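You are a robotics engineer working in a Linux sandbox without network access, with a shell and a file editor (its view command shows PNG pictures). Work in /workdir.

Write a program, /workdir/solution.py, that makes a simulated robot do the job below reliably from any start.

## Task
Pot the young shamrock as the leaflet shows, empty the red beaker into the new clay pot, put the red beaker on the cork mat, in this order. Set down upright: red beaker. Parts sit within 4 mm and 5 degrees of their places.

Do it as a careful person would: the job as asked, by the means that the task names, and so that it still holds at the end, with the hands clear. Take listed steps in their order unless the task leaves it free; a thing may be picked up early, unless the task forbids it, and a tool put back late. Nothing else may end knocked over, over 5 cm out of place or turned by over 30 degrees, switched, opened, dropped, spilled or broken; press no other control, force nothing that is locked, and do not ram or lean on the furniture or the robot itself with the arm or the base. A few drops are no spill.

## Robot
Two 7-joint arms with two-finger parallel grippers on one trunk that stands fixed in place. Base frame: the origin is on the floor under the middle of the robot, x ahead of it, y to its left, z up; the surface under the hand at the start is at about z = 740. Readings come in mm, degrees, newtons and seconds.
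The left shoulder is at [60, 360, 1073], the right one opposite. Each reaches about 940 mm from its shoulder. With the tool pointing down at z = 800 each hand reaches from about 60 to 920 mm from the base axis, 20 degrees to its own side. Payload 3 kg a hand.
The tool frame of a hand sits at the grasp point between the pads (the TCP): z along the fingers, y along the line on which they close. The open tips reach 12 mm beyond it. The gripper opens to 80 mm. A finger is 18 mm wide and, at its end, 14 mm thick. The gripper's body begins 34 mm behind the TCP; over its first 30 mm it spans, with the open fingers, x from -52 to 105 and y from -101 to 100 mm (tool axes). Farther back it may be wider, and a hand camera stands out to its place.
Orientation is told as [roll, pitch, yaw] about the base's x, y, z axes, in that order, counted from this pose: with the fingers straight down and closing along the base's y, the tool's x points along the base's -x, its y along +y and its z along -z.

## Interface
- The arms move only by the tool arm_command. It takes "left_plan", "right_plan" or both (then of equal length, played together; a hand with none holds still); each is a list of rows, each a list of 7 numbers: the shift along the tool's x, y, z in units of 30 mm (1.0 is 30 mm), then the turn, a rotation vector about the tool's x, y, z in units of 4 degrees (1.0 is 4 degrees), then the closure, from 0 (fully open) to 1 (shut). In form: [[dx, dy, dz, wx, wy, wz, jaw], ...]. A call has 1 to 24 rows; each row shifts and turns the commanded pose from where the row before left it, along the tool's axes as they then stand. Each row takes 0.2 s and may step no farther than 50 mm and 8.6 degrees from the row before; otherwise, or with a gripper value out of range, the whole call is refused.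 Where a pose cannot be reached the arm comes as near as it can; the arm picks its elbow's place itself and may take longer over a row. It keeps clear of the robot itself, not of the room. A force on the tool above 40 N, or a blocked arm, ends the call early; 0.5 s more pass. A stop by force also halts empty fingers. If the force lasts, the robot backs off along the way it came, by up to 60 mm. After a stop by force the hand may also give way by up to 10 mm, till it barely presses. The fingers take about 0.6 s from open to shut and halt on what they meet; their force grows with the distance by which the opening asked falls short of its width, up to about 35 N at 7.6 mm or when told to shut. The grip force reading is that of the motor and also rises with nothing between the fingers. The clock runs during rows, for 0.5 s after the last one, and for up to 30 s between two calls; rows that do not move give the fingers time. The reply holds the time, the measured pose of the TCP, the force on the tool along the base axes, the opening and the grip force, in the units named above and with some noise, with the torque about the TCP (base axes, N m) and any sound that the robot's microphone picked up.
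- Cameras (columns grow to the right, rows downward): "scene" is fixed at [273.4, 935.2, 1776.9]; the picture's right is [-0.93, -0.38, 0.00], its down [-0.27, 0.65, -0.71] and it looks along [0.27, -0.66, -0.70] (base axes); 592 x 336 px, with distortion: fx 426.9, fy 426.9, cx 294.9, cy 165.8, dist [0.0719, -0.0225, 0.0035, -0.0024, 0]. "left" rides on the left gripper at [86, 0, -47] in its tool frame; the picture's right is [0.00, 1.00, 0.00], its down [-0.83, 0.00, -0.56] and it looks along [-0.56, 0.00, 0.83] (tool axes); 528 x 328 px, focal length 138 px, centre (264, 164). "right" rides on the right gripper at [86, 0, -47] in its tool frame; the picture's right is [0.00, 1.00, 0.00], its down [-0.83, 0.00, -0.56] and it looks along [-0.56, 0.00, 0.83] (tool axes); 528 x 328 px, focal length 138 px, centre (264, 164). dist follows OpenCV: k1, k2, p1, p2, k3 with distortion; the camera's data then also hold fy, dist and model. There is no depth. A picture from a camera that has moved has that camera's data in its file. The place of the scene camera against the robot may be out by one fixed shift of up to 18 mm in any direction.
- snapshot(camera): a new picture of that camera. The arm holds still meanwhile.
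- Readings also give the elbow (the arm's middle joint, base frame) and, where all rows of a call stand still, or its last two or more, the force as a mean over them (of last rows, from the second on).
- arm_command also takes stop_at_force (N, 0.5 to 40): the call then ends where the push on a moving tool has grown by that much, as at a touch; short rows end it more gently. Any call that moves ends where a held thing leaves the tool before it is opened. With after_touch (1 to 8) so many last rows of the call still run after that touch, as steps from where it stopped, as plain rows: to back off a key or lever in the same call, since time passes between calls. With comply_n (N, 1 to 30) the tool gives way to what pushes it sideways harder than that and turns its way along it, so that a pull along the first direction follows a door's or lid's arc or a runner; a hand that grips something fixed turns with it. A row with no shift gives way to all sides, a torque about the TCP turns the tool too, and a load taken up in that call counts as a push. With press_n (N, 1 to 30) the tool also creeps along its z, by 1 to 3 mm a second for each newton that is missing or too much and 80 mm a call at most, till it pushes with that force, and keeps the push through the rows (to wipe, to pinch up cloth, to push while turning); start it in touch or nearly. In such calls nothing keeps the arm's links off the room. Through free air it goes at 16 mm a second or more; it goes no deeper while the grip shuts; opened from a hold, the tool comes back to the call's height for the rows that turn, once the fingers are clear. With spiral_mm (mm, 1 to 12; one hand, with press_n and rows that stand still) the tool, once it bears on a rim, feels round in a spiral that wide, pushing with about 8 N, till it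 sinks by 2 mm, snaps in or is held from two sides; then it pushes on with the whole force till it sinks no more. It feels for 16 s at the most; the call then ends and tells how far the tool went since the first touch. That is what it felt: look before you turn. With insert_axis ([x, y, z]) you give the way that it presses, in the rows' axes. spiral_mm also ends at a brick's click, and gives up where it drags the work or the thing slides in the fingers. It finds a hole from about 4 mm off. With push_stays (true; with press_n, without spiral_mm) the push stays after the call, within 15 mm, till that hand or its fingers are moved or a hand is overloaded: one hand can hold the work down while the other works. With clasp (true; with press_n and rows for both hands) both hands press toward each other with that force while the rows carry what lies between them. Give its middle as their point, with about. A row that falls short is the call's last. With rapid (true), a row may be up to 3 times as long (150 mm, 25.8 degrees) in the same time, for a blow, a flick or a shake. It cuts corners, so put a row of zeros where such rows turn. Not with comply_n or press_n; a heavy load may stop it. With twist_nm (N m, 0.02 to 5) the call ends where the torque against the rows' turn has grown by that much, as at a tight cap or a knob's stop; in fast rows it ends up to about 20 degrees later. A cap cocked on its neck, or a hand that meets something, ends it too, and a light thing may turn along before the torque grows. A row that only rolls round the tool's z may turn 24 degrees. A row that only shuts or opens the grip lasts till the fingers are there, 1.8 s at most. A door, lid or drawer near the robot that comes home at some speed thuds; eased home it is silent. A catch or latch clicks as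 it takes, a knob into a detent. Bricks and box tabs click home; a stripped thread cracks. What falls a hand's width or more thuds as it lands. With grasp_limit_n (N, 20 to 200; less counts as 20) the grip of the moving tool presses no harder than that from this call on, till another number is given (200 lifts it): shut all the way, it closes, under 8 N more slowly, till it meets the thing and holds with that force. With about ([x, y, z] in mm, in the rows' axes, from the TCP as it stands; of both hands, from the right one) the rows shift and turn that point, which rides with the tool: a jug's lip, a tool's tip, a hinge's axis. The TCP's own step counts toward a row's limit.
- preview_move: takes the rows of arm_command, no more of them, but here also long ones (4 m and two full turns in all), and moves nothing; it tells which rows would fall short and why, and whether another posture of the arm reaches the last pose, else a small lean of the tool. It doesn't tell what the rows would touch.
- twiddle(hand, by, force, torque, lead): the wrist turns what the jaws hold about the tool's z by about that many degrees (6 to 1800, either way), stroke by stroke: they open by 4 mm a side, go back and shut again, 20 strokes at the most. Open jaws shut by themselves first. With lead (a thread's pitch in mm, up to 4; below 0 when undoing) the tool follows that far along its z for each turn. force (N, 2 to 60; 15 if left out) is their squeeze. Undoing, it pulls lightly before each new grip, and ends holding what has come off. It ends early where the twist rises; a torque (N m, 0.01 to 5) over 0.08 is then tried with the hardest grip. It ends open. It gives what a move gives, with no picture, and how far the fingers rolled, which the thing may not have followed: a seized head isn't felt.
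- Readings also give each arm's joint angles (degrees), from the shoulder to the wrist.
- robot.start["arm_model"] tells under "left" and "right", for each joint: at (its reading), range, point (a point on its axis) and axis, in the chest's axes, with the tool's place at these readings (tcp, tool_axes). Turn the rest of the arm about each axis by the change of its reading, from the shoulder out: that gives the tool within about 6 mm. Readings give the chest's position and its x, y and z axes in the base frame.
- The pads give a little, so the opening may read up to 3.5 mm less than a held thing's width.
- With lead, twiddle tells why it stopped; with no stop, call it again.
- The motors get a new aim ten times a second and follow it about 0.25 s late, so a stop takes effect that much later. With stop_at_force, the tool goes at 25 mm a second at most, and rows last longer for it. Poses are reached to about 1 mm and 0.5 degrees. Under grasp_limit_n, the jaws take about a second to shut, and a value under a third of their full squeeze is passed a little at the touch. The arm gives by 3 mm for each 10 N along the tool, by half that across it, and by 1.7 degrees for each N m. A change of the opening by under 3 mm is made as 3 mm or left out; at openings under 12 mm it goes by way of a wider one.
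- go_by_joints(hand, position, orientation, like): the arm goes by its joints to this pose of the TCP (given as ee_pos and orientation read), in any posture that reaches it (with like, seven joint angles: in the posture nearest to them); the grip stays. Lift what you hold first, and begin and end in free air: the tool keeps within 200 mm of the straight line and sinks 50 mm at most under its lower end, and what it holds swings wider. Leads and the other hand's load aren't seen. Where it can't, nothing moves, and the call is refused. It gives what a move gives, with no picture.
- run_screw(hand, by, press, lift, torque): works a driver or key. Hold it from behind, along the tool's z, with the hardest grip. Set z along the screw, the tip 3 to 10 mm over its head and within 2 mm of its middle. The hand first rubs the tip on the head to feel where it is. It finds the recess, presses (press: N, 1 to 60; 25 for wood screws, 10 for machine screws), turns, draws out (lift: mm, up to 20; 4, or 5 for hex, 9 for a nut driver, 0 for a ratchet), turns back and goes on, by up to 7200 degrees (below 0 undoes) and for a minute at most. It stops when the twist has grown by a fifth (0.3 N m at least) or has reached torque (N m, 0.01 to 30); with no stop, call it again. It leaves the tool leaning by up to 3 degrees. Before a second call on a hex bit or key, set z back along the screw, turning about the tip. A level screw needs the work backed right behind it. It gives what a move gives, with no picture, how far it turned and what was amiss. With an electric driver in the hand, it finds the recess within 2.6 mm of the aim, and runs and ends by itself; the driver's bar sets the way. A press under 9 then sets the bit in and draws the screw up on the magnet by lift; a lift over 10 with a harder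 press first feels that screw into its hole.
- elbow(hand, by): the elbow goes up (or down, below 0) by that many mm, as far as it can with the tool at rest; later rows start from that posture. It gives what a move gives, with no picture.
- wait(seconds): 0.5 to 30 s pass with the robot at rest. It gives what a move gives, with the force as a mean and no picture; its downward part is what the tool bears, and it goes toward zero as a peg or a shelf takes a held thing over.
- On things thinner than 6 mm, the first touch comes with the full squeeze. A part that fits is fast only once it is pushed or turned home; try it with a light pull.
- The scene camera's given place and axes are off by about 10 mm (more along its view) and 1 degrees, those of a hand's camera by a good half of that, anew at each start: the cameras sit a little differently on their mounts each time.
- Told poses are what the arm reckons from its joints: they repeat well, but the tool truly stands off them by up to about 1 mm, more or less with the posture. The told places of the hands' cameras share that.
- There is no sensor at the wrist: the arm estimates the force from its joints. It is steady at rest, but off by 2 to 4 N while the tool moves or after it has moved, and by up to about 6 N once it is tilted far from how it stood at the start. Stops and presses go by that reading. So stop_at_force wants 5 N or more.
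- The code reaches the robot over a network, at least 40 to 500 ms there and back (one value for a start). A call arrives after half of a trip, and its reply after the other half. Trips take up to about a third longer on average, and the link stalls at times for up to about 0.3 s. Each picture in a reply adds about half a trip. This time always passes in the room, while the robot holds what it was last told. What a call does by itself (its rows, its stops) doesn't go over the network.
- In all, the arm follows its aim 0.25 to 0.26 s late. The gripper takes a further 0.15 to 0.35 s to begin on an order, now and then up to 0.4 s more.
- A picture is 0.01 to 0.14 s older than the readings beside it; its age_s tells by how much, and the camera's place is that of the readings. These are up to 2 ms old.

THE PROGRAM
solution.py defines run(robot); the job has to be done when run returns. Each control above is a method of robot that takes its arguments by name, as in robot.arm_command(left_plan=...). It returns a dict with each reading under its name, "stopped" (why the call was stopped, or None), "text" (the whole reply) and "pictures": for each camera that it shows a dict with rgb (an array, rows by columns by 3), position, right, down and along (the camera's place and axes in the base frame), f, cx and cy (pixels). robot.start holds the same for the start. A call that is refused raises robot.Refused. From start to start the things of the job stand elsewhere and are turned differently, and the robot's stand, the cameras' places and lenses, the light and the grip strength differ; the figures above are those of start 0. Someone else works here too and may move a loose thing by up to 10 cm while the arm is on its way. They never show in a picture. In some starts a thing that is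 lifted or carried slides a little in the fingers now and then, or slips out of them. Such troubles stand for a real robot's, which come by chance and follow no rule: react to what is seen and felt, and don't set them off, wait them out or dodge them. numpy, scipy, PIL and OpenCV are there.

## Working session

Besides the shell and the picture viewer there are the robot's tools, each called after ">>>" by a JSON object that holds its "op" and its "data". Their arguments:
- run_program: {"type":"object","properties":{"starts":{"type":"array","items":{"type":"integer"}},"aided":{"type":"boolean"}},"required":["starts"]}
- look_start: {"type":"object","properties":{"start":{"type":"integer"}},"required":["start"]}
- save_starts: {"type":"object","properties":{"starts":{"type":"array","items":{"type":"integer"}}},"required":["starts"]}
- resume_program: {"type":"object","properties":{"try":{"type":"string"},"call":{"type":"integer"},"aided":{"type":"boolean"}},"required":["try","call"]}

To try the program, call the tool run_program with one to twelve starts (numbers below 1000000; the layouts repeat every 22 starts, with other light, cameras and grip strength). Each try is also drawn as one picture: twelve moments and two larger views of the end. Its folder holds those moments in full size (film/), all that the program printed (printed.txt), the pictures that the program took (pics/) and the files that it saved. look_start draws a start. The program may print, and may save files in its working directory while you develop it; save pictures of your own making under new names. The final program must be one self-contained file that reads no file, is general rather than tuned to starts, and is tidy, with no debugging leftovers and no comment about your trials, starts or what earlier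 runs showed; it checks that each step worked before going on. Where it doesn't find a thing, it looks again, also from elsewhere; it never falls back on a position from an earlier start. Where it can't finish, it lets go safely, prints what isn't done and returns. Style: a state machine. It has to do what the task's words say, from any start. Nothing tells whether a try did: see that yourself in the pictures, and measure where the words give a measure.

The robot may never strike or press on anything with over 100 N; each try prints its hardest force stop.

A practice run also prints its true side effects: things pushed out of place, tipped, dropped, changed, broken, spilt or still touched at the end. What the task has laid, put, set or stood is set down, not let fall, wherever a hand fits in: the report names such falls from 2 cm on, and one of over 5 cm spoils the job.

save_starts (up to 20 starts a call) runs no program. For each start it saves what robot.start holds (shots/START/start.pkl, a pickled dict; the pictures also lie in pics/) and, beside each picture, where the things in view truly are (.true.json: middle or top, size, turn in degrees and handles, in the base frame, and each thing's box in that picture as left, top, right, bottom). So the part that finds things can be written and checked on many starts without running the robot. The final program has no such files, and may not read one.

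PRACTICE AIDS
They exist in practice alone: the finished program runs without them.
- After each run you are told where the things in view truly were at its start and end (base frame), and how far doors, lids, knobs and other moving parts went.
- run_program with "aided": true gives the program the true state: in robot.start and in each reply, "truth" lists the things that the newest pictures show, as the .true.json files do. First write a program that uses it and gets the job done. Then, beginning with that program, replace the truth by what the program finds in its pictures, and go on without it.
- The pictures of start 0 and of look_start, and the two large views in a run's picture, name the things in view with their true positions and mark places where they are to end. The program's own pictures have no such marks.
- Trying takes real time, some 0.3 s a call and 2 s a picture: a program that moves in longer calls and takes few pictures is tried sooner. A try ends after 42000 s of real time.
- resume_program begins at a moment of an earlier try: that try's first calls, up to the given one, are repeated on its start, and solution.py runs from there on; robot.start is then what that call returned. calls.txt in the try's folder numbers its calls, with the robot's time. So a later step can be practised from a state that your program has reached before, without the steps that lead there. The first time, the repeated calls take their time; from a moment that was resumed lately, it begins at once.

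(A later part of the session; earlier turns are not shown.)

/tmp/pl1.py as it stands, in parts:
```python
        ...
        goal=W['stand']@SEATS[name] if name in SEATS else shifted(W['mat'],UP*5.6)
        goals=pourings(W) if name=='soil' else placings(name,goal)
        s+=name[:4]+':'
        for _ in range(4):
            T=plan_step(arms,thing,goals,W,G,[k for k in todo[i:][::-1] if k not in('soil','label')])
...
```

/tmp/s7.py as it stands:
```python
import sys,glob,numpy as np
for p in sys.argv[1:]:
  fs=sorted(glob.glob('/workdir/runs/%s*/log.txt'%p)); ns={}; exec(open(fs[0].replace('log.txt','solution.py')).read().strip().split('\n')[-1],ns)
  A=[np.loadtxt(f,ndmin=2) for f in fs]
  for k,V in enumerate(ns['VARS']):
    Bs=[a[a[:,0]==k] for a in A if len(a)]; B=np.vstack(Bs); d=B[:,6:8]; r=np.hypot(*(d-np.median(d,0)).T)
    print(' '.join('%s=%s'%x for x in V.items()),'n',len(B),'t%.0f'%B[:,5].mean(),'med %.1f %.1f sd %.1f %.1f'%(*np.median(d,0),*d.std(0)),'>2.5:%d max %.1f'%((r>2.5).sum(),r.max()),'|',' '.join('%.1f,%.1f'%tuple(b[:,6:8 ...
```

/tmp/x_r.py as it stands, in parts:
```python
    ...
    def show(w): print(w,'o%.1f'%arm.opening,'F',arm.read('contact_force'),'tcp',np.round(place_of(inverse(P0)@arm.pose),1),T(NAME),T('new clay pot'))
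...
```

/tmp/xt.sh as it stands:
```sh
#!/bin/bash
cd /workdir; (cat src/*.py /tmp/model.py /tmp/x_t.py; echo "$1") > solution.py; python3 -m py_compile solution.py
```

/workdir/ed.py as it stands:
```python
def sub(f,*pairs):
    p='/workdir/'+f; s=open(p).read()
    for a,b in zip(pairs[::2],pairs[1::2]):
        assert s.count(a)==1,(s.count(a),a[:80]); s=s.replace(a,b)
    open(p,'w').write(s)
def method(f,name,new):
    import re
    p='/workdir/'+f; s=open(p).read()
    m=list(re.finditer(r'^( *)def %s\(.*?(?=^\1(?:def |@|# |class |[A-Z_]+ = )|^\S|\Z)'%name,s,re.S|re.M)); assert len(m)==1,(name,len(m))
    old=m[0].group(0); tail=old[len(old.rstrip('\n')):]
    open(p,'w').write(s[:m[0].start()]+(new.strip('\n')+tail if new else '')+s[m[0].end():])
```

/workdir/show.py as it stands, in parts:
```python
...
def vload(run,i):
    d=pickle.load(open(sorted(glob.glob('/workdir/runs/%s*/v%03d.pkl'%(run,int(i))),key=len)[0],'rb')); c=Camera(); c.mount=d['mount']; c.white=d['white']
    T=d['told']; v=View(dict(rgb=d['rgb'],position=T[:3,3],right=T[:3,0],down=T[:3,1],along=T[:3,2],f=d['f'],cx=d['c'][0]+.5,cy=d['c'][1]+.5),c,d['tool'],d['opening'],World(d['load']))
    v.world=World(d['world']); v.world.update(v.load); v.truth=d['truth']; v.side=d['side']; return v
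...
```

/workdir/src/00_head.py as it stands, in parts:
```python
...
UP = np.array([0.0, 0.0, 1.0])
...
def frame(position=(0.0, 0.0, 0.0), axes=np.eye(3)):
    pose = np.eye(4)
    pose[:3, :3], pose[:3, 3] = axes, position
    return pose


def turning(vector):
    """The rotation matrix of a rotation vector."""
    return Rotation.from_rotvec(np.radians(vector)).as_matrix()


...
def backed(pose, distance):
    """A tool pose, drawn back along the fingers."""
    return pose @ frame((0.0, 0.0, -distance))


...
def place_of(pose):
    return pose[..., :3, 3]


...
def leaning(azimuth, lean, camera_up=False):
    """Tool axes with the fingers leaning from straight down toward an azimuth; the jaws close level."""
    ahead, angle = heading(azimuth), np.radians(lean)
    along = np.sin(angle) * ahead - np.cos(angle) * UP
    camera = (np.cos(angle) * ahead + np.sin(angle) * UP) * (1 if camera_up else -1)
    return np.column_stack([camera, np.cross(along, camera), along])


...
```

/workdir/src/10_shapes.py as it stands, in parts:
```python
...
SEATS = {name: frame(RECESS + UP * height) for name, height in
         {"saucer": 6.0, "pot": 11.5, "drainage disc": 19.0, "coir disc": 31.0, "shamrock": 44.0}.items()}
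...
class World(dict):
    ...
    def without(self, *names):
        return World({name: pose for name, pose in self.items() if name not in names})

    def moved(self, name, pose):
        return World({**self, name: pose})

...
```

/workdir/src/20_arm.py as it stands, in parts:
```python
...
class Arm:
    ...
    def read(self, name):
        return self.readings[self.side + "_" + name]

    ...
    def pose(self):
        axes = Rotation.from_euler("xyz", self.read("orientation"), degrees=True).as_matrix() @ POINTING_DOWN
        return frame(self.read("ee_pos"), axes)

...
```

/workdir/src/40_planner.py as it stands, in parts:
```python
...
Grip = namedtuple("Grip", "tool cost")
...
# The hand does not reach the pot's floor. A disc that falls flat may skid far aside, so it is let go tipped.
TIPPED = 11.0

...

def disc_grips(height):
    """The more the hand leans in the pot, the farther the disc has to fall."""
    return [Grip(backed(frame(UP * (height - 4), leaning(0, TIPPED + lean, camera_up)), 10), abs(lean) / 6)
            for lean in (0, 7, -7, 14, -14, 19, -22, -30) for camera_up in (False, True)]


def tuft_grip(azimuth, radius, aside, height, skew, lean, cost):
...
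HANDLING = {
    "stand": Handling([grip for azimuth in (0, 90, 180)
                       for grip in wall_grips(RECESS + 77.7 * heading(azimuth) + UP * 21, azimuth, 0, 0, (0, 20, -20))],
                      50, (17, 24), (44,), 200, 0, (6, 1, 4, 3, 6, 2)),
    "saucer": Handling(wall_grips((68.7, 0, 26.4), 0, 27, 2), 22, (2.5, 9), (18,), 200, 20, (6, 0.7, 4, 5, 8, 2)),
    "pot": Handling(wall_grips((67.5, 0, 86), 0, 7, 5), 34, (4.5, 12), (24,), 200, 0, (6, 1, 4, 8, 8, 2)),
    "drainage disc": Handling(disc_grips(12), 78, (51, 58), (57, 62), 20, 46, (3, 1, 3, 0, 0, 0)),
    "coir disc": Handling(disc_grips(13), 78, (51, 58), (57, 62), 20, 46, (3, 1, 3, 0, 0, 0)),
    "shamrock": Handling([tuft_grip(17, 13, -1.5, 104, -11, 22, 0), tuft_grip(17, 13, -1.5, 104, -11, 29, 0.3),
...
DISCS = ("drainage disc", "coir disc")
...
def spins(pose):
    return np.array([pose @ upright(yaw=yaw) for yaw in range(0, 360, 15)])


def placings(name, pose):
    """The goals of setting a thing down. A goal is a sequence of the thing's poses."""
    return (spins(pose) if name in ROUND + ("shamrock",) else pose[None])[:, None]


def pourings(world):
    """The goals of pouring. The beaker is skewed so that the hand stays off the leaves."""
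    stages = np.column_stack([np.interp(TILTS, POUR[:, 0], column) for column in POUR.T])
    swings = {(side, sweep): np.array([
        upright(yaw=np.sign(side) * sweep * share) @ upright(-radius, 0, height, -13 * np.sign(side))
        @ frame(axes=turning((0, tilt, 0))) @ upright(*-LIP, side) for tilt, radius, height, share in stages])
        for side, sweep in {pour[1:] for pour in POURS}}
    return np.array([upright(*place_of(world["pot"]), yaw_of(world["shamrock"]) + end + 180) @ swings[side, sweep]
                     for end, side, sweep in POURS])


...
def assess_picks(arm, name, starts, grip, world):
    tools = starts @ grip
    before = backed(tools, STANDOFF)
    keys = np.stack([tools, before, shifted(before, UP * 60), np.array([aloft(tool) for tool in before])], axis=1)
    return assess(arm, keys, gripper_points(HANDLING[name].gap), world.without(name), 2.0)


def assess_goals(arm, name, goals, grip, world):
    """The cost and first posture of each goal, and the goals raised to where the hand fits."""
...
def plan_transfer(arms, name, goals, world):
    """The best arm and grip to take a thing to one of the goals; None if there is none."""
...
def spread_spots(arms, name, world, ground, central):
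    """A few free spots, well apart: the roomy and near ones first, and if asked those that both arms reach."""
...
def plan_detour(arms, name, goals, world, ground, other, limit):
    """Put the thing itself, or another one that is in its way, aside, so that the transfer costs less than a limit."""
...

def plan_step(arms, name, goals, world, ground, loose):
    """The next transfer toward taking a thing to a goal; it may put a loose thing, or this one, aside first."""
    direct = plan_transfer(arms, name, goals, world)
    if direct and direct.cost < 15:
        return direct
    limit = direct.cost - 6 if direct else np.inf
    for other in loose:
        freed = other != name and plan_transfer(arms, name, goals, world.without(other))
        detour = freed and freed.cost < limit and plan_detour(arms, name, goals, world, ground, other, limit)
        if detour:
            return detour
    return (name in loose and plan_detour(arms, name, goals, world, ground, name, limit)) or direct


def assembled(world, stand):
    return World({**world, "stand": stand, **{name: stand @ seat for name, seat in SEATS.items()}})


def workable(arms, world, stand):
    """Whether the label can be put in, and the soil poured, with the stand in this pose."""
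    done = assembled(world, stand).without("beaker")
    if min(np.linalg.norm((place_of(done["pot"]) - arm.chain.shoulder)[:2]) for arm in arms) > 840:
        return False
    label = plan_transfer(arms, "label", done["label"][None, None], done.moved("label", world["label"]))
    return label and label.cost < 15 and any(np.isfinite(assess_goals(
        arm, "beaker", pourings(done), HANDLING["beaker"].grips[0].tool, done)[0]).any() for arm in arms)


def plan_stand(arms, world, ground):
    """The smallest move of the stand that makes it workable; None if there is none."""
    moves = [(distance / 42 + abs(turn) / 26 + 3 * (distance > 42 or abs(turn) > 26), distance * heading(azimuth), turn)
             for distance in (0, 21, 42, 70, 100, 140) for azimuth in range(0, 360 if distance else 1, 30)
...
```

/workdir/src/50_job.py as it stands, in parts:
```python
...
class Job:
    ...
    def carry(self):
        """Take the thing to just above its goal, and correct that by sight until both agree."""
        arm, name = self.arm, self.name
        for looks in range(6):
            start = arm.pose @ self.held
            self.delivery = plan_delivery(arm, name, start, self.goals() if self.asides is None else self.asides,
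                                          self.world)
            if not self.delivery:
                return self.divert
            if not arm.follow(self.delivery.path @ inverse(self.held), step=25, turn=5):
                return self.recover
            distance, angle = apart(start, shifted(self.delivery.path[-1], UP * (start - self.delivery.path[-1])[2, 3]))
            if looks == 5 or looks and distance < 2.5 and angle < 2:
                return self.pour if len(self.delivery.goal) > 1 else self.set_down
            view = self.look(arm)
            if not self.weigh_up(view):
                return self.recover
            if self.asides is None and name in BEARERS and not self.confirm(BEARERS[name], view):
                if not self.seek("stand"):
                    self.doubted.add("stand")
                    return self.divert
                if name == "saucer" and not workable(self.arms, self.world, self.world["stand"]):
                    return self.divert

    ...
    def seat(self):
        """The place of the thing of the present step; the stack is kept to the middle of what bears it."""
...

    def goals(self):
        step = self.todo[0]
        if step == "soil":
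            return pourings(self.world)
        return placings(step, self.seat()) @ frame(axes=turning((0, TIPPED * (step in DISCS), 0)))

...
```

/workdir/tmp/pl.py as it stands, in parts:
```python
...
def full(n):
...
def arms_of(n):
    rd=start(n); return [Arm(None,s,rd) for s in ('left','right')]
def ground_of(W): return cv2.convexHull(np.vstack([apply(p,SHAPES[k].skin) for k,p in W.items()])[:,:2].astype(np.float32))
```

>>> {"op": "run_program", "data": {"starts": [6,7,8,9,10,11], "aided": true}}

```text
start 6: the program ran to its end; ended at 495 s after 283 calls; force stops 0; side effects: none; picture: runs/085_start6/film.png
truly, at the start (base frame, mm): wooden pot stand middle [777.0, -128.0, 750.0], turned 170.0 degrees; yellow name label middle [591.0, -256.0, 769.0], turned -67.0 degrees; glazed saucer middle [579.0, 125.0, 753.0], turned 49.0 degrees; new clay pot middle [823.0, 127.0, 783.0], turned -66.0 degrees; drainage disc middle [587.0, -81.0, 746.0], turned -30.0 degrees; coir disc middle [802.0, 365.0, 747.0], turned -135.0 degrees; young shamrock middle [851.0, -303.0, 763.0], turned -164.0 degrees; red beaker middle [774.0, -474.0, 810.0], turned 117.0 degrees; cork mat top [608.0, -420.0, 745.0], turned -1.0 degrees; cork mat middle [608.0, -420.0, 743.0], turned -1.0 degrees; little label block middle [591.0, -256.0, 750.0], turned -67.0 degrees
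truly, at the end (base frame, mm): wooden pot stand middle [778.0, -127.0, 750.0], turned -177.0 degrees; yellow name label middle [773.0, -40.0, 769.0], turned -177.0 degrees; glazed saucer middle [780.0, -145.0, 759.0], turned 27.0 degrees; new clay pot middle [780.0, -145.0, 795.0], turned -76.0 degrees; coir disc middle [776.0, -142.0, 777.0], turned 122.0 degrees; young shamrock middle [780.0, -145.0, 807.0], turned -138.0 degrees; red beaker middle [608.0, -422.0, 816.0], turned 112.0 degrees; cork mat top [608.0, -420.0, 745.0], turned -1.0 degrees; cork mat middle [608.0, -420.0, 743.0], turned -1.0 degrees
truly, parts that move: fifth young leaf tuft turns from -45 (shut) to 60 (open) degrees: 0 at the start, -32.7 to 0 on the way, -0.5 at the end; fourth young leaf tuft turns from -45 (shut) to 60 (open) degrees: 0 at the start, 0 to 0 on the way, 0 at the end; first young leaf tuft turns from -45 (shut) to 60 (open) degrees: 0 at the start, -2 to 0 on the way, -0.6 at the end; third young leaf tuft turns from -45 (shut) to 60 (open) degrees: 0 at the start, 0 to 0 on the way, 0 at the end; second young leaf tuft turns from -45 (shut) to 60 (open) degrees: 0 at the start, -17.3 to 0 on the way, -0.7 at the end
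coir disc: 5 mm off its place

start 7: the program ran to its end; ended at 486 s after 230 calls; force stops 0; side effects: none; picture: runs/085_start7/film.png
truly, at the start (base frame, mm): wooden pot stand middle [790.0, 17.0, 750.0], turned -84.0 degrees; yellow name label middle [616.0, -98.0, 769.0], turned -112.0 degrees; glazed saucer middle [758.0, 406.0, 753.0], turned 171.0 degrees; new clay pot middle [734.0, 223.0, 783.0], turned -177.0 degrees; drainage disc middle [604.0, 92.0, 746.0], turned 88.0 degrees; coir disc middle [615.0, 495.0, 747.0], turned -107.0 degrees; young shamrock middle [840.0, -154.0, 763.0], turned 45.0 degrees; red beaker middle [663.0, -397.0, 810.0], turned 152.0 degrees; cork mat top [588.0, -211.0, 745.0], turned 91.0 degrees; cork mat middle [588.0, -211.0, 743.0], turned 91.0 degrees; third young leaf tuft middle [818.0, -166.0, 838.0], turned to 0.0 degrees (shut -45.0, open 60.0); fourth young leaf tuft middle [844.0, -180.0, 836.0], turned to 0.0 degrees (shut -45.0, open 60.0); second young leaf tuft middle [820.0, -135.0, 834.0], turned to 0.0 degrees (shut -45.0, open 60.0); little label block middle [616.0, -98.0, 750.0], turned -112.0 degrees
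truly, at the end (base frame, mm): wooden pot stand middle [788.0, 18.0, 750.0], turned -84.0 degrees; yellow name label middle [701.0, 8.0, 769.0], turned -84.0 degrees; glazed saucer middle [804.0, 17.0, 759.0], turned 179.0 degrees; new clay pot middle [803.0, 17.0, 795.0], turned 159.0 degrees; young shamrock middle [805.0, 19.0, 807.0], turned 52.0 degrees; red beaker middle [590.0, -211.0, 816.0], turned -177.0 degrees; cork mat top [589.0, -211.0, 745.0], turned 91.0 degrees
truly, parts that move: third young leaf tuft turns from -45 (shut) to 60 (open) degrees: 0 at the start, -0.2 to 0 on the way, -0.1 at the end; fourth young leaf tuft turns from -45 (shut) to 60 (open) degrees: 0 at the start, -11.4 to 0 on the way, -0.7 at the end; second young leaf tuft turns from -45 (shut) to 60 (open) degrees: 0 at the start, -21.6 to 0 on the way, -0.4 at the end; first young leaf tuft turns from -45 (shut) to 60 (open) degrees: 0 at the start, -0.1 to 0 on the way, -0.1 at the end; fifth young leaf tuft turns from -45 (shut) to 60 (open) degrees: 0 at the start, 0 to 0 on the way, 0 at the end

start 8: the program ran to its end; ended at 168 s after 91 calls; force stops 0; side effects: none; picture: runs/085_start8/film.png
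truly, at the start (base frame, mm): wooden pot stand middle [644.0, -73.0, 750.0], turned -92.0 degrees; yellow name label middle [609.0, -264.0, 769.0], turned -98.0 degrees; glazed saucer middle [855.0, 298.0, 753.0], turned -52.0 degrees; new clay pot middle [633.0, 181.0, 783.0], turned 176.0 degrees; drainage disc middle [805.0, 76.0, 746.0], turned 131.0 degrees; coir disc middle [857.0, -25.0, 747.0], turned -115.0 degrees; young shamrock middle [901.0, -130.0, 763.0], turned -116.0 degrees; red beaker middle [705.0, -257.0, 810.0], turned -72.0 degrees; cork mat top [732.0, -480.0, 745.0], turned -73.0 degrees; little label block middle [609.0, -264.0, 750.0], turned -98.0 degrees
truly, at the end (base frame, mm): wooden pot stand middle [644.0, -73.0, 750.0], turned -92.0 degrees; yellow name label middle [609.0, -264.0, 769.0], turned -98.0 degrees; glazed saucer middle [659.0, -74.0, 759.0], turned -111.0 degrees; new clay pot middle [659.0, -75.0, 795.0], turned 174.0 degrees; drainage disc middle [661.0, -75.0, 765.0], turned 114.0 degrees; coir disc middle [857.0, -25.0, 747.0], turned -115.0 degrees; young shamrock middle [901.0, -130.0, 763.0], turned -116.0 degrees; red beaker middle [705.0, -257.0, 810.0], turned -72.0 degrees; cork mat top [732.0, -480.0, 745.0], turned -73.0 degrees
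truly, parts that move: fourth young leaf tuft turns from -45 (shut) to 60 (open) degrees: 0 at the start, 0 to 0 on the way, 0 at the end; fifth young leaf tuft turns from -45 (shut) to 60 (open) degrees: 0 at the start, 0 to 0 on the way, 0 at the end; third young leaf tuft turns from -45 (shut) to 60 (open) degrees: 0 at the start, 0 to 0 on the way, 0 at the end; first young leaf tuft turns from -45 (shut) to 60 (open) degrees: 0 at the start, 0 to 0 on the way, 0 at the end; second young leaf tuft turns from -45 (shut) to 60 (open) degrees: 0 at the start, 0 to 0 on the way, 0 at the end
Stopped: no way to handle the coir disc
coir disc: not done
shamrock: not done
label: not done
soil: not done
beaker: not done

start 9: the program ran to its end; ended at 543 s after 248 calls; force stops 0; side effects: none; picture: runs/085_start9/film.png
truly, at the start (base frame, mm): wooden pot stand middle [608.0, 9.0, 750.0], turned -2.0 degrees; yellow name label middle [612.0, -154.0, 769.0], turned -101.0 degrees; glazed saucer middle [620.0, 215.0, 753.0], turned -87.0 degrees; new clay pot middle [828.0, 218.0, 783.0], turned -86.0 degrees; drainage disc middle [716.0, 345.0, 746.0], turned -166.0 degrees; coir disc middle [884.0, 352.0, 747.0], turned 17.0 degrees; young shamrock middle [746.0, 82.0, 763.0], turned -90.0 degrees; red beaker middle [750.0, -309.0, 810.0], turned -45.0 degrees; cork mat top [611.0, -377.0, 745.0], turned -118.0 degrees; fourth young leaf tuft middle [725.0, 98.0, 836.0], turned to 0.0 degrees (shut -45.0, open 60.0); fifth young leaf tuft middle [723.0, 67.0, 834.0], turned to 0.0 degrees (shut -45.0, open 60.0); third young leaf tuft middle [753.0, 107.0, 838.0], turned to 0.0 degrees (shut -45.0, open 60.0); first young leaf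 tuft middle [754.0, 54.0, 830.0], turned to 0.0 degrees (shut -45.0, open 60.0); second young leaf tuft middle [774.0, 82.0, 834.0], turned to 0.0 degrees (shut -45.0, open 60.0); little label block middle [612.0, -154.0, 750.0], turned -101.0 degrees
truly, at the end (base frame, mm): wooden pot stand middle [608.0, 9.0, 750.0], turned -2.0 degrees; yellow name label middle [604.0, -78.0, 769.0], turned -2.0 degrees; glazed saucer middle [608.0, 24.0, 759.0], turned -90.0 degrees; new clay pot middle [608.0, 25.0, 795.0], turned -133.0 degrees; coir disc middle [607.0, 26.0, 777.0], turned 165.0 degrees; young shamrock middle [607.0, 25.0, 807.0], turned -40.0 degrees; red beaker middle [611.0, -378.0, 816.0], turned -43.0 degrees; cork mat top [611.0, -377.0, 745.0], turned -118.0 degrees; cork mat middle [611.0, -377.0, 743.0], turned -118.0 degrees
truly, parts that move: fourth young leaf tuft turns from -45 (shut) to 60 (open) degrees: 0 at the start, -0.1 to 0 on the way, -0.1 at the end; fifth young leaf tuft turns from -45 (shut) to 60 (open) degrees: 0 at the start, -28.4 to 0 on the way, -0.5 at the end; third young leaf tuft turns from -45 (shut) to 60 (open) degrees: 0 at the start, 0 to 0 on the way, -0 at the end; first young leaf tuft turns from -45 (shut) to 60 (open) degrees: 0 at the start, -2.2 to 0 on the way, -0.4 at the end; second young leaf tuft turns from -45 (shut) to 60 (open) degrees: 0 at the start, -17.9 to 0 on the way, -0.6 at the end

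start 10: the program ran to its end; ended at 634 s after 286 calls; force stops 0; side effects: none; picture: runs/085_start10/film.png
truly, at the start (base frame, mm): wooden pot stand middle [811.0, -81.0, 750.0], turned -161.0 degrees; yellow name label middle [648.0, -86.0, 769.0], turned -95.0 degrees; glazed saucer middle [614.0, 257.0, 753.0], turned -95.0 degrees; new clay pot middle [815.0, 276.0, 783.0], turned 168.0 degrees; drainage disc middle [599.0, 392.0, 746.0], turned 75.0 degrees; coir disc middle [842.0, 442.0, 747.0], turned 24.0 degrees; young shamrock middle [781.0, -320.0, 763.0], turned 138.0 degrees; red beaker middle [557.0, -79.0, 810.0], turned -76.0 degrees; cork mat top [616.0, -222.0, 745.0], turned -95.0 degrees; first young leaf tuft middle [755.0, -307.0, 830.0], turned to 0.0 degrees (shut -45.0, open 60.0); fifth young leaf tuft middle [785.0, -293.0, 834.0], turned to 0.0 degrees (shut -45.0, open 60.0); second young leaf tuft middle [763.0, -341.0, 834.0], turned to 0.0 degrees (shut -45.0, open 60.0); third young leaf tuft middle [795.0, -342.0, 838.0], turned to 0.0 degrees (shut -45.0, open 60.0); fourth young leaf tuft middle [807.0, -315.0, 836.0], turned to 0.0 degrees (shut -45.0, open 60.0)
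truly, at the end (base frame, mm): wooden pot stand middle [811.0, -81.0, 750.0], turned -161.0 degrees; yellow name label middle [783.0, 2.0, 769.0], turned -161.0 degrees; glazed saucer middle [816.0, -96.0, 759.0], turned -154.0 degrees; new clay pot middle [818.0, -96.0, 795.0], turned 85.0 degrees; young shamrock middle [817.0, -89.0, 807.0], turned 148.0 degrees; red beaker middle [610.0, -224.0, 816.0], turned -110.0 degrees; cork mat top [616.0, -222.0, 745.0], turned -95.0 degrees
truly, parts that move: first young leaf tuft turns from -45 (shut) to 60 (open) degrees: 0 at the start, -1.5 to 0 on the way, -0.2 at the end; fifth young leaf tuft turns from -45 (shut) to 60 (open) degrees: 0 at the start, -34.9 to 0 on the way, -0.1 at the end; second young leaf tuft turns from -45 (shut) to 60 (open) degrees: 0 at the start, -19.5 to 0 on the way, -0.7 at the end; third young leaf tuft turns from -45 (shut) to 60 (open) degrees: 0 at the start, -0.2 to 0.1 on the way, -0.2 at the end; fourth young leaf tuft turns from -45 (shut) to 60 (open) degrees: 0 at the start, 0 to 0 on the way, -0 at the end
drainage disc: 5 mm off its place
coir disc: 5 mm off its place

start 11: the program ran to its end; ended at 431 s after 222 calls; force stops 0; side effects: none; picture: runs/085_start11/film.png
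truly, at the start (base frame, mm): wooden pot stand middle [816.0, -64.0, 750.0], turned -80.0 degrees; yellow name label middle [618.0, -166.0, 769.0], turned -115.0 degrees; glazed saucer middle [624.0, 147.0, 753.0], turned -173.0 degrees; new clay pot middle [834.0, 158.0, 783.0], turned -66.0 degrees; drainage disc middle [648.0, 360.0, 746.0], turned -155.0 degrees; coir disc middle [553.0, 382.0, 747.0], turned 111.0 degrees; young shamrock middle [774.0, -291.0, 763.0], turned 130.0 degrees; red beaker middle [779.0, -395.0, 810.0], turned 159.0 degrees; cork mat top [638.0, -369.0, 745.0], turned -94.0 degrees; second young leaf tuft middle [753.0, -309.0, 834.0], turned to 0.0 degrees (shut -45.0, open 60.0); first young leaf tuft middle [750.0, -274.0, 830.0], turned to 0.0 degrees (shut -45.0, open 60.0); third young leaf tuft middle [784.0, -315.0, 838.0], turned to 0.0 degrees (shut -45.0, open 60.0); fifth young leaf tuft middle [782.0, -265.0, 834.0], turned to 0.0 degrees (shut -45.0, open 60.0); fourth young leaf tuft middle [801.0, -290.0, 836.0], turned to 0.0 degrees (shut -45.0, open 60.0); cork mat middle [638.0, -369.0, 743.0], turned -94.0 degrees; little label block middle [618.0, -166.0, 750.0], turned -115.0 degrees
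truly, at the end (base frame, mm): wooden pot stand middle [816.0, -64.0, 750.0], turned -80.0 degrees; yellow name label middle [730.0, -79.0, 769.0], turned -80.0 degrees; glazed saucer middle [832.0, -62.0, 759.0], turned 179.0 degrees; new clay pot middle [833.0, -61.0, 795.0], turned -89.0 degrees; young shamrock middle [832.0, -60.0, 807.0], turned 149.0 degrees; red beaker middle [639.0, -369.0, 816.0], turned 155.0 degrees; cork mat top [638.0, -369.0, 745.0], turned -94.0 degrees; cork mat middle [638.0, -369.0, 743.0], turned -94.0 degrees
truly, parts that move: second young leaf tuft turns from -45 (shut) to 60 (open) degrees: 0 at the start, -17.7 to 0 on the way, -0.3 at the end; first young leaf tuft turns from -45 (shut) to 60 (open) degrees: 0 at the start, -0.7 to 0 on the way, -0.3 at the end; third young leaf tuft turns from -45 (shut) to 60 (open) degrees: 0 at the start, 0 to 0 on the way, 0 at the end; fifth young leaf tuft turns from -45 (shut) to 60 (open) degrees: 0 at the start, -27.9 to 0 on the way, -0.5 at the end; fourth young leaf tuft turns from -45 (shut) to 60 (open) degrees: 0 at the start, -0.6 to 0 on the way, -0.5 at the end
```

```bash
cd /workdir; python3 lg.py 085; grep -hE "REL (drai|coir)" runs/085*/log.txt | cut -c11- | awk '$NF<-5'
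```

```text
### 085_start6 staR3* sauR0 sauR1 potL1 draR0 coiL15 coiL15 shaR0 labL0 beaR0 pour@135
#46 MOVED saucer [ 45. -50. 1.] tilt 0 tcp [ 162. -192. 131.] -> [ 44. -78. 52.]
#47 confirm v18 saucer False s0.01/226 e(-45.3,49.5,-0.9)
#52 seek v20 saucer True e(0.7,-1,-0.9)
#118 MOVED drainage [ 3. -1. -29.] tilt 0 tcp [-1. -0. 12.] -> [-1. -0. 12.]
#141 the held thing left
#141 carry -> recover
#148 seek v45 coir True e(-1,0.5,-1)
#163 MOVED coir [ -4. 3. -38.] tilt 0 tcp [-5. 2. 10.] -> [-5. 3. 10.]
END  [] ['coir: 5 mm off its place'] sauc (-1.1,2.1) pot (-1.1,2.1) drai (-3.1,1.2) coir (2.8,-1.1) sham (-1.1,2.1) labe (0.4,0.4) beak (0,-2)
### 085_start7 sauL1 potL1 potL0 draL5 coiL5 shaR2 labL0 beaR0 pour@209
#45 travel FAILED
#52 MOVED pot [56. 11. 0.] tilt 0 tcp [-304. 257. 337.] -> [36. 64. 82.] x2
#53 confirm v18 pot False s0.07/235 e(-72,-14,-0.3)
#58 seek v20 pot True e(-0.6,-0.1,-0.3)
#91 MOVED drainage [ 3. 0. -31.] tilt 0 tcp [-1. 0. 11.] -> [-1. 0. 11.]
END  sauc (2.7,-0.2) pot (2.6,-1.2) drai (1.9,1.9) coir (0.6,-1) sham (0.8,1) labe (0.9,-0.1) beak (0,-1)
### 085_start8 sauL1 potL1 draL0
END  ['coir', 'shamrock', 'label', 'soil', 'beaker'] [] sauc (0.5,-1) pot (1.5,-0.9) drai (1.4,1.1) coir (-55.4,195.2) sham (48,242.8) labe (192.1,59.2) beak (-221.1,39.4)
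### 085_start9 sauL1 potL1 draL1 coiL0* coiL1 shaR0 labR4 beaR0 pour@59
END  sauc (-0.5,-1) pot (-0.6,0) drai (-0.6,1) coir (-1.6,1) sham (-1.6,0) labe (-1,0.4) beak (0.9,0.5)
### 085_start10 sauR1 potL0 draL15 coiL15 coiL15 shaR0 shaR0 beaL0* labL0 beaR0 pour@119
#85 MOVED drainage [ 3. -1. -41.] tilt 0 tcp [-7. 2. 14.] -> [-7. 2. 14.]
#97 MOVED coir [-18. -98. 0.] tilt 0 tcp [-5. 6. 33.] -> [-0. 2. 11.] x2
#98 confirm v33 coir False s0.00/133 e(18.6,96.1,-1)
#103 seek v35 coir True e(0.7,-1.3,-1)
#144 MOVED shamrock [-1. 3. -2.] tilt 0 tcp [-13. 10. 83.] -> [-13. 10. 81.] x2
#268 MOVED beaker [ -7. -10. 0.] tilt 1 tcp [ -2. 2. -14.] -> [ -3. 2. -14.] x2
END  [] ['drainage: 5 mm off its place', 'coir: 5 mm off its place'] sauc (0.2,-0.2) pot (-1.7,0.5) drai (-4.2,2.4) coir (0.1,-3.4) sham (-3.1,-6.5) labe (-0.5,-0.1) beak (2.5,-5.8)
### 085_start11 sauR1 potL1 draL15 coiL15 shaR0 labL0 beaR0 pour@119
END  sauc (0.8,0.1) pot (0,1.3) drai (1.3,3.1) coir (-0.8,2.4) sham (-1.2,0.5) labe (-0.2,0.2) beak (-0.1,1)
REL drai g15 o52.7 t11 -0.4 1.6 -4.5 > -3.5 2.1 -45.5
 REL coir g15 o53.6 t11 2.3 1.8 -1.0 > 5.4 1.3 -32.0
REL drai g15 o53.5 t11 -1.2 1.0 -0.5 > -3.4 1.3 -45.5
 REL coir g15 o53.2 t11 -0.7 0.6 0.0 > -0.1 1.4 -32.0
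 REL drai g0 o53.7 t11 2.1 -0.3 -0.5 > -1.1 -0.6 -29.5
 REL coir g15 o53.7 t11 0.2 0.3 0.0 > 5.1 1.2 -38.0
REL drai g5 o53.6 t11 0.0 0.4 -0.5 > -2.9 0.9 -31.5
 REL coir g5 o53.6 t11 0.2 -0.4 0.0 > 2.0 -1.2 -18.0
REL drai g0 o53.6 t11 1.3 -1.3 0.5 > 1.3 -1.3 -29.5
REL drai g1 o53.8 t11 1.7 0.5 -0.5 > 1.7 0.5 -29.5
 REL coir g1 o53.3 t11 1.2 -0.2 0.0 > 1.4 -1.2 -16.0
```

```bash
cd /workdir
/tmp/xt.sh 'LIMIT=540; VARS=[dict(lean=p,pitch=p,H=h) for h in (27,33) for p in (7,9,11,14)]'; grep -hE "REL (sauc|pot)" runs/08[15]*/log.txt | cut -c11- | sed 's/^ *//' | sort | cut -d' ' -f2- | paste - -
```

```text
pot g0 o5.8 t0 -1.3 0.3 0.8 > -1.3 0.3 0.8	pot g0 o7.1 t1 -1.4 0.1 1.8 > 0.0 1.9 0.8
pot g0 o7.2 t0 -1.5 0.8 0.8 > -1.4 -0.2 0.8	pot g0 o7.8 t0 0.1 0.8 0.8 > 0.1 0.8 0.8
pot g1 o5.8 t0 0.3 -1.1 0.8 > 0.3 -1.1 0.8	pot g1 o5.8 t0 1.0 -0.0 0.8 > 1.0 -0.0 0.8
pot g1 o5.8 t1 -2.0 -0.0 0.3 > -1.0 -1.0 0.3	pot g1 o6.0 t0 -1.0 -1.0 0.8 > -1.0 -1.0 0.8
pot g1 o6.2 t1 -1.6 -2.3 0.8 > -1.6 -2.3 0.8	pot g1 o6.7 t1 -1.2 -0.6 0.8 > -1.2 -0.6 0.8
pot g1 o7.0 t0 -1.0 -0.8 0.8 > -1.1 0.2 0.8	pot g1 o7.3 t0 0.1 1.1 0.8 > 0.1 1.1 0.8
pot g1 o7.4 t0 -0.7 -0.8 0.8 > -0.7 -0.8 0.8	pot g1 o7.8 t0 -0.4 -1.0 0.8 > -0.4 -1.0 0.8
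sauc g0 o4.9 t0 0.6 0.1 0.9 > -0.2 0.8 -13.1	sauc g0 o6.8 t0 -0.9 -0.1 -0.1 > -0.9 -0.1 -15.1
sauc g1 o5.1 t0 -0.9 -0.3 -1.1 > -0.7 -1.3 -11.1	sauc g1 o5.1 t1 1.8 0.2 -0.1 > 1.8 0.2 -15.1
sauc g1 o5.3 t0 -0.7 0.7 0.9 > 0.1 0.1 -15.1	sauc g1 o5.3 t0 0.2 -0.9 -1.1 > 0.2 -0.9 -13.1
sauc g1 o5.7 t0 -0.6 -1.1 -0.1 > 0.0 -3.2 -13.1	sauc g1 o6.2 t0 -0.5 0.1 -0.1 > 0.3 -1.0 -13.1
sauc g1 o6.3 t0 0.6 0.2 -0.1 > 0.1 -0.6 -14.1	sauc g1 o6.5 t0 -0.1 0.7 -0.1 > -0.1 0.7 -14.1
sauc g1 o6.5 t0 1.2 -0.6 -0.1 > 0.9 -1.6 -16.1	sauc g1 o6.7 t0 0.3 0.1 -1.1 > 0.5 -1.3 -13.1
```

>>> {"op": "run_program", "data": {"starts": [19,15], "aided": true}}

```text
start 19: the program ran to its end; ended at 869 s after 555 calls; force stops 0; side effects: none; picture: runs/086_start19/film.png
truly, at the start (base frame, mm): wooden pot stand middle [766.0, 30.0, 750.0], turned -2.0 degrees; yellow name label middle [616.0, -68.0, 769.0], turned -73.0 degrees; glazed saucer middle [581.0, 285.0, 753.0], turned -114.0 degrees; new clay pot middle [802.0, 271.0, 783.0], turned -66.0 degrees; drainage disc middle [566.0, 469.0, 746.0], turned 144.0 degrees; coir disc middle [919.0, 421.0, 747.0], turned 4.0 degrees; young shamrock middle [877.0, -241.0, 763.0], turned 70.0 degrees; red beaker middle [754.0, -204.0, 810.0], turned -40.0 degrees; cork mat top [777.0, -384.0, 745.0], turned -10.0 degrees
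truly, at the end (base frame, mm): wooden pot stand middle [766.0, 30.0, 750.0], turned -2.0 degrees; yellow name label middle [616.0, -68.0, 769.0], turned -73.0 degrees; glazed saucer middle [581.0, 285.0, 754.0], turned -114.0 degrees; new clay pot middle [802.0, 271.0, 783.0], turned -66.0 degrees; drainage disc middle [580.0, 284.0, 752.0], turned 136.0 degrees; coir disc middle [919.0, 421.0, 747.0], turned 4.0 degrees; young shamrock middle [877.0, -241.0, 763.0], turned 70.0 degrees; red beaker middle [754.0, -204.0, 810.0], turned -40.0 degrees; cork mat top [777.0, -384.0, 745.0], turned -10.0 degrees; little label block middle [616.0, -68.0, 750.0], turned -73.0 degrees

start 15: the program ran to its end; ended at 894 s after 535 calls; force stops 0; side effects: none; picture: runs/086_start15/film.png
truly, at the start (base frame, mm): wooden pot stand middle [812.0, -82.0, 750.0], turned -110.0 degrees; yellow name label middle [609.0, -144.0, 769.0], turned -70.0 degrees; glazed saucer middle [604.0, 166.0, 753.0], turned 111.0 degrees; new clay pot middle [829.0, 148.0, 783.0], turned -73.0 degrees; drainage disc middle [755.0, 321.0, 746.0], turned 152.0 degrees; coir disc middle [630.0, 384.0, 747.0], turned 109.0 degrees; young shamrock middle [803.0, -316.0, 763.0], turned 89.0 degrees; red beaker middle [762.0, -401.0, 810.0], turned 75.0 degrees; cork mat top [651.0, -374.0, 745.0], turned -86.0 degrees; second young leaf tuft middle [775.0, -316.0, 834.0], turned to 0.0 degrees (shut -45.0, open 60.0); third young leaf tuft middle [795.0, -341.0, 838.0], turned to 0.0 degrees (shut -45.0, open 60.0); first young leaf tuft middle [795.0, -288.0, 830.0], turned to 0.0 degrees (shut -45.0, open 60.0); little label block middle [609.0, -144.0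, 750.0], turned -70.0 degrees; cork mat middle [651.0, -374.0, 743.0], turned -86.0 degrees; fifth young leaf tuft middle [826.0, -301.0, 834.0], turned to 0.0 degrees (shut -45.0, open 60.0); fourth young leaf tuft middle [824.0, -333.0, 836.0], turned to 0.0 degrees (shut -45.0, open 60.0)
truly, at the end (base frame, mm): wooden pot stand middle [812.0, -82.0, 750.0], turned -110.0 degrees; yellow name label middle [609.0, -144.0, 769.0], turned -70.0 degrees; glazed saucer middle [604.0, 166.0, 754.0], turned 111.0 degrees; new clay pot middle [829.0, 148.0, 783.0], turned -73.0 degrees; drainage disc middle [605.0, 167.0, 752.0], turned 159.0 degrees; coir disc middle [630.0, 384.0, 747.0], turned 109.0 degrees; young shamrock middle [803.0, -316.0, 763.0], turned 89.0 degrees; red beaker middle [762.0, -401.0, 810.0], turned 75.0 degrees; cork mat top [651.0, -374.0, 745.0], turned -86.0 degrees; little label block middle [609.0, -144.0, 750.0], turned -70.0 degrees; second young leaf tuft middle [775.0, -316.0, 834.0], turned to 0.0 degrees (shut -45.0, open 60.0); third young leaf tuft middle [795.0, -341.0, 838.0], turned to 0.0 degrees (shut -45.0, open 60.0); first young leaf tuft middle [795.0, -288.0, 830.0], turned to 0.0 degrees (shut -45.0, open 60.0); cork mat middle [651.0, -374.0, 743.0], turned -86.0 degrees; fifth young leaf tuft middle [826.0, -301.0, 834.0], turned to 0.0 degrees (shut -45.0, open 60.0); fourth young leaf tuft middle [824.0, -333.0, 836.0], turned to 0.0 degrees (shut -45.0, open 60.0)
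truly, parts that move: second young leaf tuft turns from -45 (shut) to 60 (open) degrees: 0 at the start, 0 to 0 on the way, 0 at the end; third young leaf tuft turns from -45 (shut) to 60 (open) degrees: 0 at the start, 0 to 0 on the way, 0 at the end; first young leaf tuft turns from -45 (shut) to 60 (open) degrees: 0 at the start, 0 to 0 on the way, 0 at the end; fifth young leaf tuft turns from -45 (shut) to 60 (open) degrees: 0 at the start, 0 to 0 on the way, 0 at the end; fourth young leaf tuft turns from -45 (shut) to 60 (open) degrees: 0 at the start, 0 to 0 on the way, 0 at the end
```

```bash
cd /workdir && python3 /tmp/s7.py 086; cat runs/086*/log.txt | sort -k1,1n -k7,7g | awk '{if($1!=p)printf "\n%s: ",$1; p=$1; printf "%.0f ",$7}'
```

```text
lean=7 pitch=7 H=27 n 28 t7 med -1.0 0.0 sd 1.2 0.5 >2.5:3 max 3.2 | 0.2,0.4 -0.6,-0.1
lean=9 pitch=9 H=27 n 28 t9 med -0.1 0.0 sd 1.3 0.6 >2.5:1 max 3.1 | -0.3,-0.2 -0.7,0.0
lean=11 pitch=11 H=27 n 27 t11 med -1.0 0.0 sd 1.4 0.6 >2.5:2 max 3.2 | -1.4,0.1 -0.3,-0.1
lean=14 pitch=14 H=27 n 27 t14 med -1.1 0.0 sd 1.5 0.8 >2.5:3 max 3.1 | -0.9,0.1 -0.9,0.2
lean=7 pitch=7 H=33 n 27 t7 med -1.0 0.0 sd 1.4 0.5 >2.5:1 max 3.2 | -1.0,0.0 -0.7,-0.0
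lean=9 pitch=9 H=33 n 27 t9 med 0.0 0.0 sd 1.8 0.7 >2.5:4 max 3.6 | -0.1,-0.0 -0.3,-0.1
lean=11 pitch=11 H=33 n 26 t11 med -1.0 -0.1 sd 1.5 0.6 >2.5:2 max 3.2 | -0.6,0.3 -0.6,-0.3
lean=14 pitch=14 H=33 n 26 t14 med -1.0 0.0 sd 1.6 0.6 >2.5:4 max 3.5 | -1.3,0.2 -0.8,-0.0
-2 -2 -2 -1 -1 -1 -1 -1 -1 -1 -1 -1 -1 -1 -1 -0 0 0 1 1 1 1 1 1 1 2 2 2 
1: -3 -2 -2 -2 -2 -2 -2 -2 -2 -1 -1 -1 -1 -0 0 0 0 0 0 0 1 1 1 1 1 1 1 2 
2: -3 -3 -2 -2 -2 -2 -2 -2 -2 -2 -2 -2 -1 -1 -1 -1 -1 0 0 0 0 1 1 1 1 2 2 
3: -3 -3 -3 -3 -2 -2 -2 -2 -2 -1 -1 -1 -1 -1 -1 -1 -1 -1 -0 0 0 1 1 1 2 2 2 
4: -3 -3 -3 -2 -2 -2 -2 -2 -2 -1 -1 -1 -1 -1 -1 -1 0 -0 -0 0 0 0 1 1 1 1 2 
5: -3 -3 -3 -3 -2 -2 -2 -2 -1 -1 0 0 0 0 0 1 1 1 1 1 1 1 1 2 2 2 2 
6: -3 -3 -2 -2 -2 -2 -2 -2 -2 -1 -1 -1 -1 -1 -1 0 0 0 1 1 1 1 1 1 2 2 
7: -4 -3 -3 -3 -3 -2 -2 -2 -2 -1 -1 -1 -1 -1 -1 -1 -1 -1 -1 0 0 0 1 2 2 2 
```

```bash
cd /workdir && python3 - <<'E'
from ed import *
method('src/40_planner.py','disc_grips','''
def disc_grips(height):
    """The more the hand leans in the pot, the farther the disc has to fall."""
    return [Grip(backed(frame(UP * (height - 4), leaning(0, TIPPED + lean, camera_up)), 10), abs(lean) / 5)
            for lean in (0, 7, -7, 14, -14, 21) for camera_up in (False, True)]
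''')
sub('src/40_planner.py','TIPPED = 11.0','TIPPED = 9.0','(57, 62), 20, 46, (3, 1, 3, 0, 0, 0)),\n    "coir','(57, 62), 20, 36, (3, 1, 3, 0, 0, 0)),\n    "coir','(57, 62), 20, 46,','(57, 62), 20, 24,',
'''def pourings(world):''','''def seatings(name, pose):
    """The goals of bringing a thing to its seat. The coir disc lands a little toward its low edge."""
    tip = frame((-1.0 * (name == "coir disc"), 0, 0), turning((0, TIPPED * (name in DISCS), 0)))
    return placings(name, pose) @ tip


def pourings(world):''')
method('src/50_job.py','goals','''
    def goals(self):
        return pourings(self.world) if self.todo[0] == "soil" else seatings(self.todo[0], self.seat())
''')
E
cat /tmp/pl.py; cat > /tmp/pl2.py <<'E'
exec(open('/tmp/pl.py').read())
exec(open('/workdir/show.py').read().split("if __name__")[0].split('from tools')[1].split('\n',1)[1])
v=vload('085_start8',sorted(glob.glob('/workdir/runs/085_start8/v*.pkl'))[-1][-7:-4]); W=v.world; arms=arms_of(8); G=ground_of(full(8)); n='coir disc'
print({k:place_of(p)[:2].round() for k,p in W.items()})
for a in arms:
    for i,g in enumerate(HANDLING[n].grips):
        print(a.side,i,assess_picks(a,n,spins(W[n]),g.tool,W)[0].min().round(1),assess_picks(a,n,spins(W[n]),g.tool,W.without('shamrock'))[0].min().round(1),end=' ')
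        c,_,gl=assess_goals(a,n,seatings(n,W['stand']@SEATS[n]),g.tool,W); print(c.min().round(1),gl[c.argmin(),0,2,3]-771)
E
python3 /tmp/pl2.py
```

```text
import glob,sys,time,os; sys.path.insert(0,'/workdir')
for m in sorted(glob.glob('/workdir/src/*.py')): exec(open(m).read())
from tools import *
KEY={'drain':'drainage disc','coir':'coir disc','plant':'shamrock'}
def layout(n):
    W=World()
    for k,t in truth(n).items():
        if k in NAMES:
            k=KEY.get(NAMES[k],NAMES[k]); P=upright(t['centre'][0],t['centre'][1],t['foot_top_z'][0],t['yaw'])
            W[k]=P@frame((0,-96.5,0)) if k=='leaflet' else P
    W['block']=shifted(W['label'],-7*UP)
    return W
import pickle
for f in surveys():
    n=int(f.split('start')[1].split('/')[0])%22
EXTRA={}
if os.path.exists('/workdir/tmp/extra.pkl'): EXTRA=pickle.load(open('/workdir/tmp/extra.pkl','rb'))
else:
    for f in surveys():
        n=int(f.split('start')[1].split('/')[0])%22; T=true_of(pickle.load(open(f,'rb')))
        EXTRA[n]={k:T[k] for k in ('mat','leaflet') if k in T}
    pickle.dump(EXTRA,open('/workdir/tmp/extra.pkl','wb'))
def full(n):
    W=layout(n)
    for k,t in EXTRA.get(n,{}).items():
        P=upright(t['centre'][0],t['centre'][1],740,t['yaw']); W[k]=P@frame((0,-96.5,0)) if k=='leaflet' else P
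    W.setdefault('leaflet',upright(max(925,max(p[0,3]+SHAPES[k].radius*.8 for k,p in W.items() if abs(p[1,3])<250)+20),0,740,-90))
    if 'mat' not in W:
        for y in range(-380,-600,-10):
            if W.distance(np.array([[620,y,750.]]),200,table=False)[0]>90: break
        W['mat']=upright(620,y,740,0)
    return W
def arms_of(n):
    rd=start(n); return [Arm(None,s,rd) for s in ('left','right')]
def ground_of(W): return cv2.convexHull(np.vstack([apply(p,SHAPES[k].skin) for k,p in W.items()])[:,:2].astype(np.float32))
{'saucer': array([660., -74.]), 'pot': array([658., -75.]), 'beaker': array([ 704., -257.]), 'stand': array([644., -74.]), 'mat': array([ 731., -480.]), 'shamrock': array([ 900., -129.]), 'block': array([ 608., -264.]), 'label': array([ 608., -264.]), 'leaflet': array([984., -87.]), 'coir disc': array([857., -25.]), 'drainage disc': array([659., -75.])}
left 0 inf inf 3.0 16.0
left 1 inf inf 3.0 16.0
left 2 inf inf 3.2 18.0
left 3 inf inf 3.1 18.0
left 4 inf inf 3.0 18.0
left 5 inf inf 3.1 18.0
left 6 inf inf 3.1 22.0
left 7 inf inf 3.0 22.0
left 8 inf inf 3.0 22.0
left 9 inf inf 3.1 22.0
left 10 inf inf inf 24.0
left 11 inf inf inf 24.0
right 0 inf inf 2.9 16.0
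right 1 inf inf 2.9 16.0
right 2 inf inf 3.2 18.0
right 3 inf inf 3.1 18.0
right 4 inf inf 3.1 18.0
right 5 inf inf 3.2 18.0
right 6 inf inf 3.2 22.0
right 7 inf inf 3.1 22.0
right 8 inf inf 3.3 24.0
right 9 inf inf 3.3 24.0
right 10 inf 4.7 inf 24.0
right 11 inf inf inf 24.0
```

```bash
cd /workdir && python3 - <<'E'
from ed import *
method('src/40_planner.py','disc_grips','''
def disc_grips(height):
    """The more the hand leans in the pot, the farther the disc has to fall; the last leans only serve to fetch it."""
    return [Grip(backed(frame(UP * (height - 4 + max(0, lean - 12) / 7), leaning(0, TIPPED + lean, camera_up)), 10),
                 abs(lean) / 5) for lean in (0, 7, -7, 14, -14, 22, 31) for camera_up in (False, True)]
''')
sub('src/40_planner.py','''    return (name in loose and plan_detour(arms, name, goals, world, ground, name, limit)) or direct
''','''    relay = name in loose and plan_detour(arms, name, goals, world, ground, name, limit)
    return relay or direct or plan_clearing(arms, name, goals, world, ground, loose)
''','''def plan_step(''','''def plan_clearing(arms, name, goals, world, ground, loose):
    """Where no single detour helps, put the loose thing that is nearest to the thing or its goal farther away."""
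    def nearness(place):
        return min(np.linalg.norm((place - place_of(pose))[:2]) for pose in (world[name], goals[0, -1]))

    for other in sorted(set(loose) - {name}, key=lambda other: nearness(place_of(world[other]))):
        for spot in spread_spots(arms, other, world, ground, False):
            if nearness(spot) > max(220.0, nearness(place_of(world[other])) + 50):
                transfer = plan_transfer(arms, other, placings(other, frame(spot)), world)
                if transfer:
                    return transfer
    return None


def plan_step(''')
method('src/40_planner.py','workable','''
def workable(arms, world, stand):
    """Whether the discs and the label can be put in, and the soil poured, with the stand in this pose."""
    def within_reach(name, goals, world):
        return any(np.isfinite(assess_goals(arm, name, goals, grip.tool, world)[0]).any()
                   for grip, arm in product(HANDLING[name].grips, arms))

    done = assembled(world, stand).without("beaker")
    if not within_reach("coir disc", seatings("coir disc", done["coir disc"]), done.without("shamrock", "label")):
        return False
    label = plan_transfer(arms, "label", done["label"][None, None], done.moved("label", world["label"]))
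    return label and label.cost < 15 and within_reach("beaker", pourings(done), done)
''')
s=open('/tmp/pl1.py').read().replace('placings(name,goal)','seatings(name,goal)').replace('range(4)','range(6)'); open('/tmp/pl1.py','w').write(s)
E
python3 /tmp/pl2.py | grep right; (python3 /tmp/pl1.py 8 0 1 5 6 10 > /tmp/o1.txt & python3 /tmp/pl1.py 11 16 18 19 21 15 > /tmp/o2.txt; wait); cat /tmp/o1.txt /tmp/o2.txt
```

```text
right 0 inf inf 2.9 16.0
right 1 inf inf 2.9 16.0
right 2 inf inf 3.2 18.0
right 3 inf inf 3.1 18.0
right 4 inf inf 3.1 18.0
right 5 inf inf 3.2 18.0
right 6 inf inf 3.2 22.0
right 7 inf inf 3.1 22.0
right 8 inf inf 3.3 24.0
right 9 inf inf 3.3 24.0
right 10 inf inf 4.2 24.0
right 11 inf inf inf 24.0
right 12 inf inf inf 24.0
right 13 inf inf inf 24.0
8 sauc:l1=6 pot:l1=3 drai:l0=6 coir:r6=16[sh>740,200]r10=14 sham:l4=9 labe:l0=8 soil:r0=7(120,-60,60) beak:r0=4 
0 sauc:r1=6 pot:l1=3 drai:l1=7[dr>600,120]r5=7 (20s) coir:l10=15 sham:r2=5 labe:l0=7 soil:r0=5[be>600,120]l0=8(195,60,60) (13s) beak:r0=4 
1 sauc:r1=7 pot:l1=3 drai:r7=11 coir:l1=5[co>560,160]r8=9 (14s) sham:r2=5 labe:l0=5 soil:r0=4[be>560,-40]r0=6(345,-90,60) (11s) beak:r0=4 
5 sauc:r1=7 pot:l1=3[po>600,180]r1=3 drai:l1=5[dr>560,180]r8=9 (23s) coir:l1=5[co>560,180]r8=9 (14s) sham:r0=4 labe:l0=5 soil:r0=11(15,-60,60) beak:r0=5 
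6 STAND r 0mm 13deg (2s) sauc:r1=6 pot:l1=3 drai:r0=6 coir:l1=6[co>580,140]r1=5 (15s) sham:r0=3 labe:l0=10 soil:r0=6(60,-60,60) beak:r0=4 
10 sauc:r1=6 pot:l1=4 drai:l1=5[dr>560,160]r5=7 (23s) coir:l1=7[co>560,160]r5=7 (15s) sham:r0=3 labe:l0=4[be>560,120]l0=8 soil:r0=6(60,-60,60) beak:r0=4 
11 sauc:r1=6 pot:l1=3 drai:l1=5[dr>560,160]r8=9 (23s) coir:l1=5[co>560,160]r8=9 (17s) sham:r0=3 labe:l0=5 soil:r0=7(345,-60,60) beak:r0=4 
16 sauc:r1=6 pot:l0=4 drai:l1=5[dr>580,140]r1=6 (35s) coir:l1=7[co>580,140]r1=6 (16s) sham:l1=5 labe:r4=8 soil:r0=14(75,-60,40) beak:r0=5 
18 sauc:r1=6 pot:r1=7 drai:l1=5[dr>640,80]r1=6 (18s) coir:l1=5[co>600,120]r1=6 (25s) sham:r0=4 labe:r4=9 soil:r0=7(0,-90,60) beak:r0=4 
19 sauc:r1=6 pot:l0=2 drai:l1=7 coir:l10=13 sham:r0=4[be>720,-200]r2=5 labe:r0=3[be>660,-200]r4=10 soil:r0=6(270,-60,60) beak:r0=4 
21 sauc:r1=6 pot:l0=2 drai:l1=5[dr>600,140]r0=6 (38s) coir:l6=11[co>600,140]r0=6 (21s) sham:r0=3 labe:l0=8 soil:r0=13(60,-90,40) beak:r0=4 
15 sauc:r1=6 pot:l0=4 drai:l1=6[dr>580,140]r5=8 (21s) coir:l1=5[co>560,160]r5=8 (18s) sham:r0=4 labe:l0=6 soil:r0=8(15,-60,60) beak:r0=4 
```

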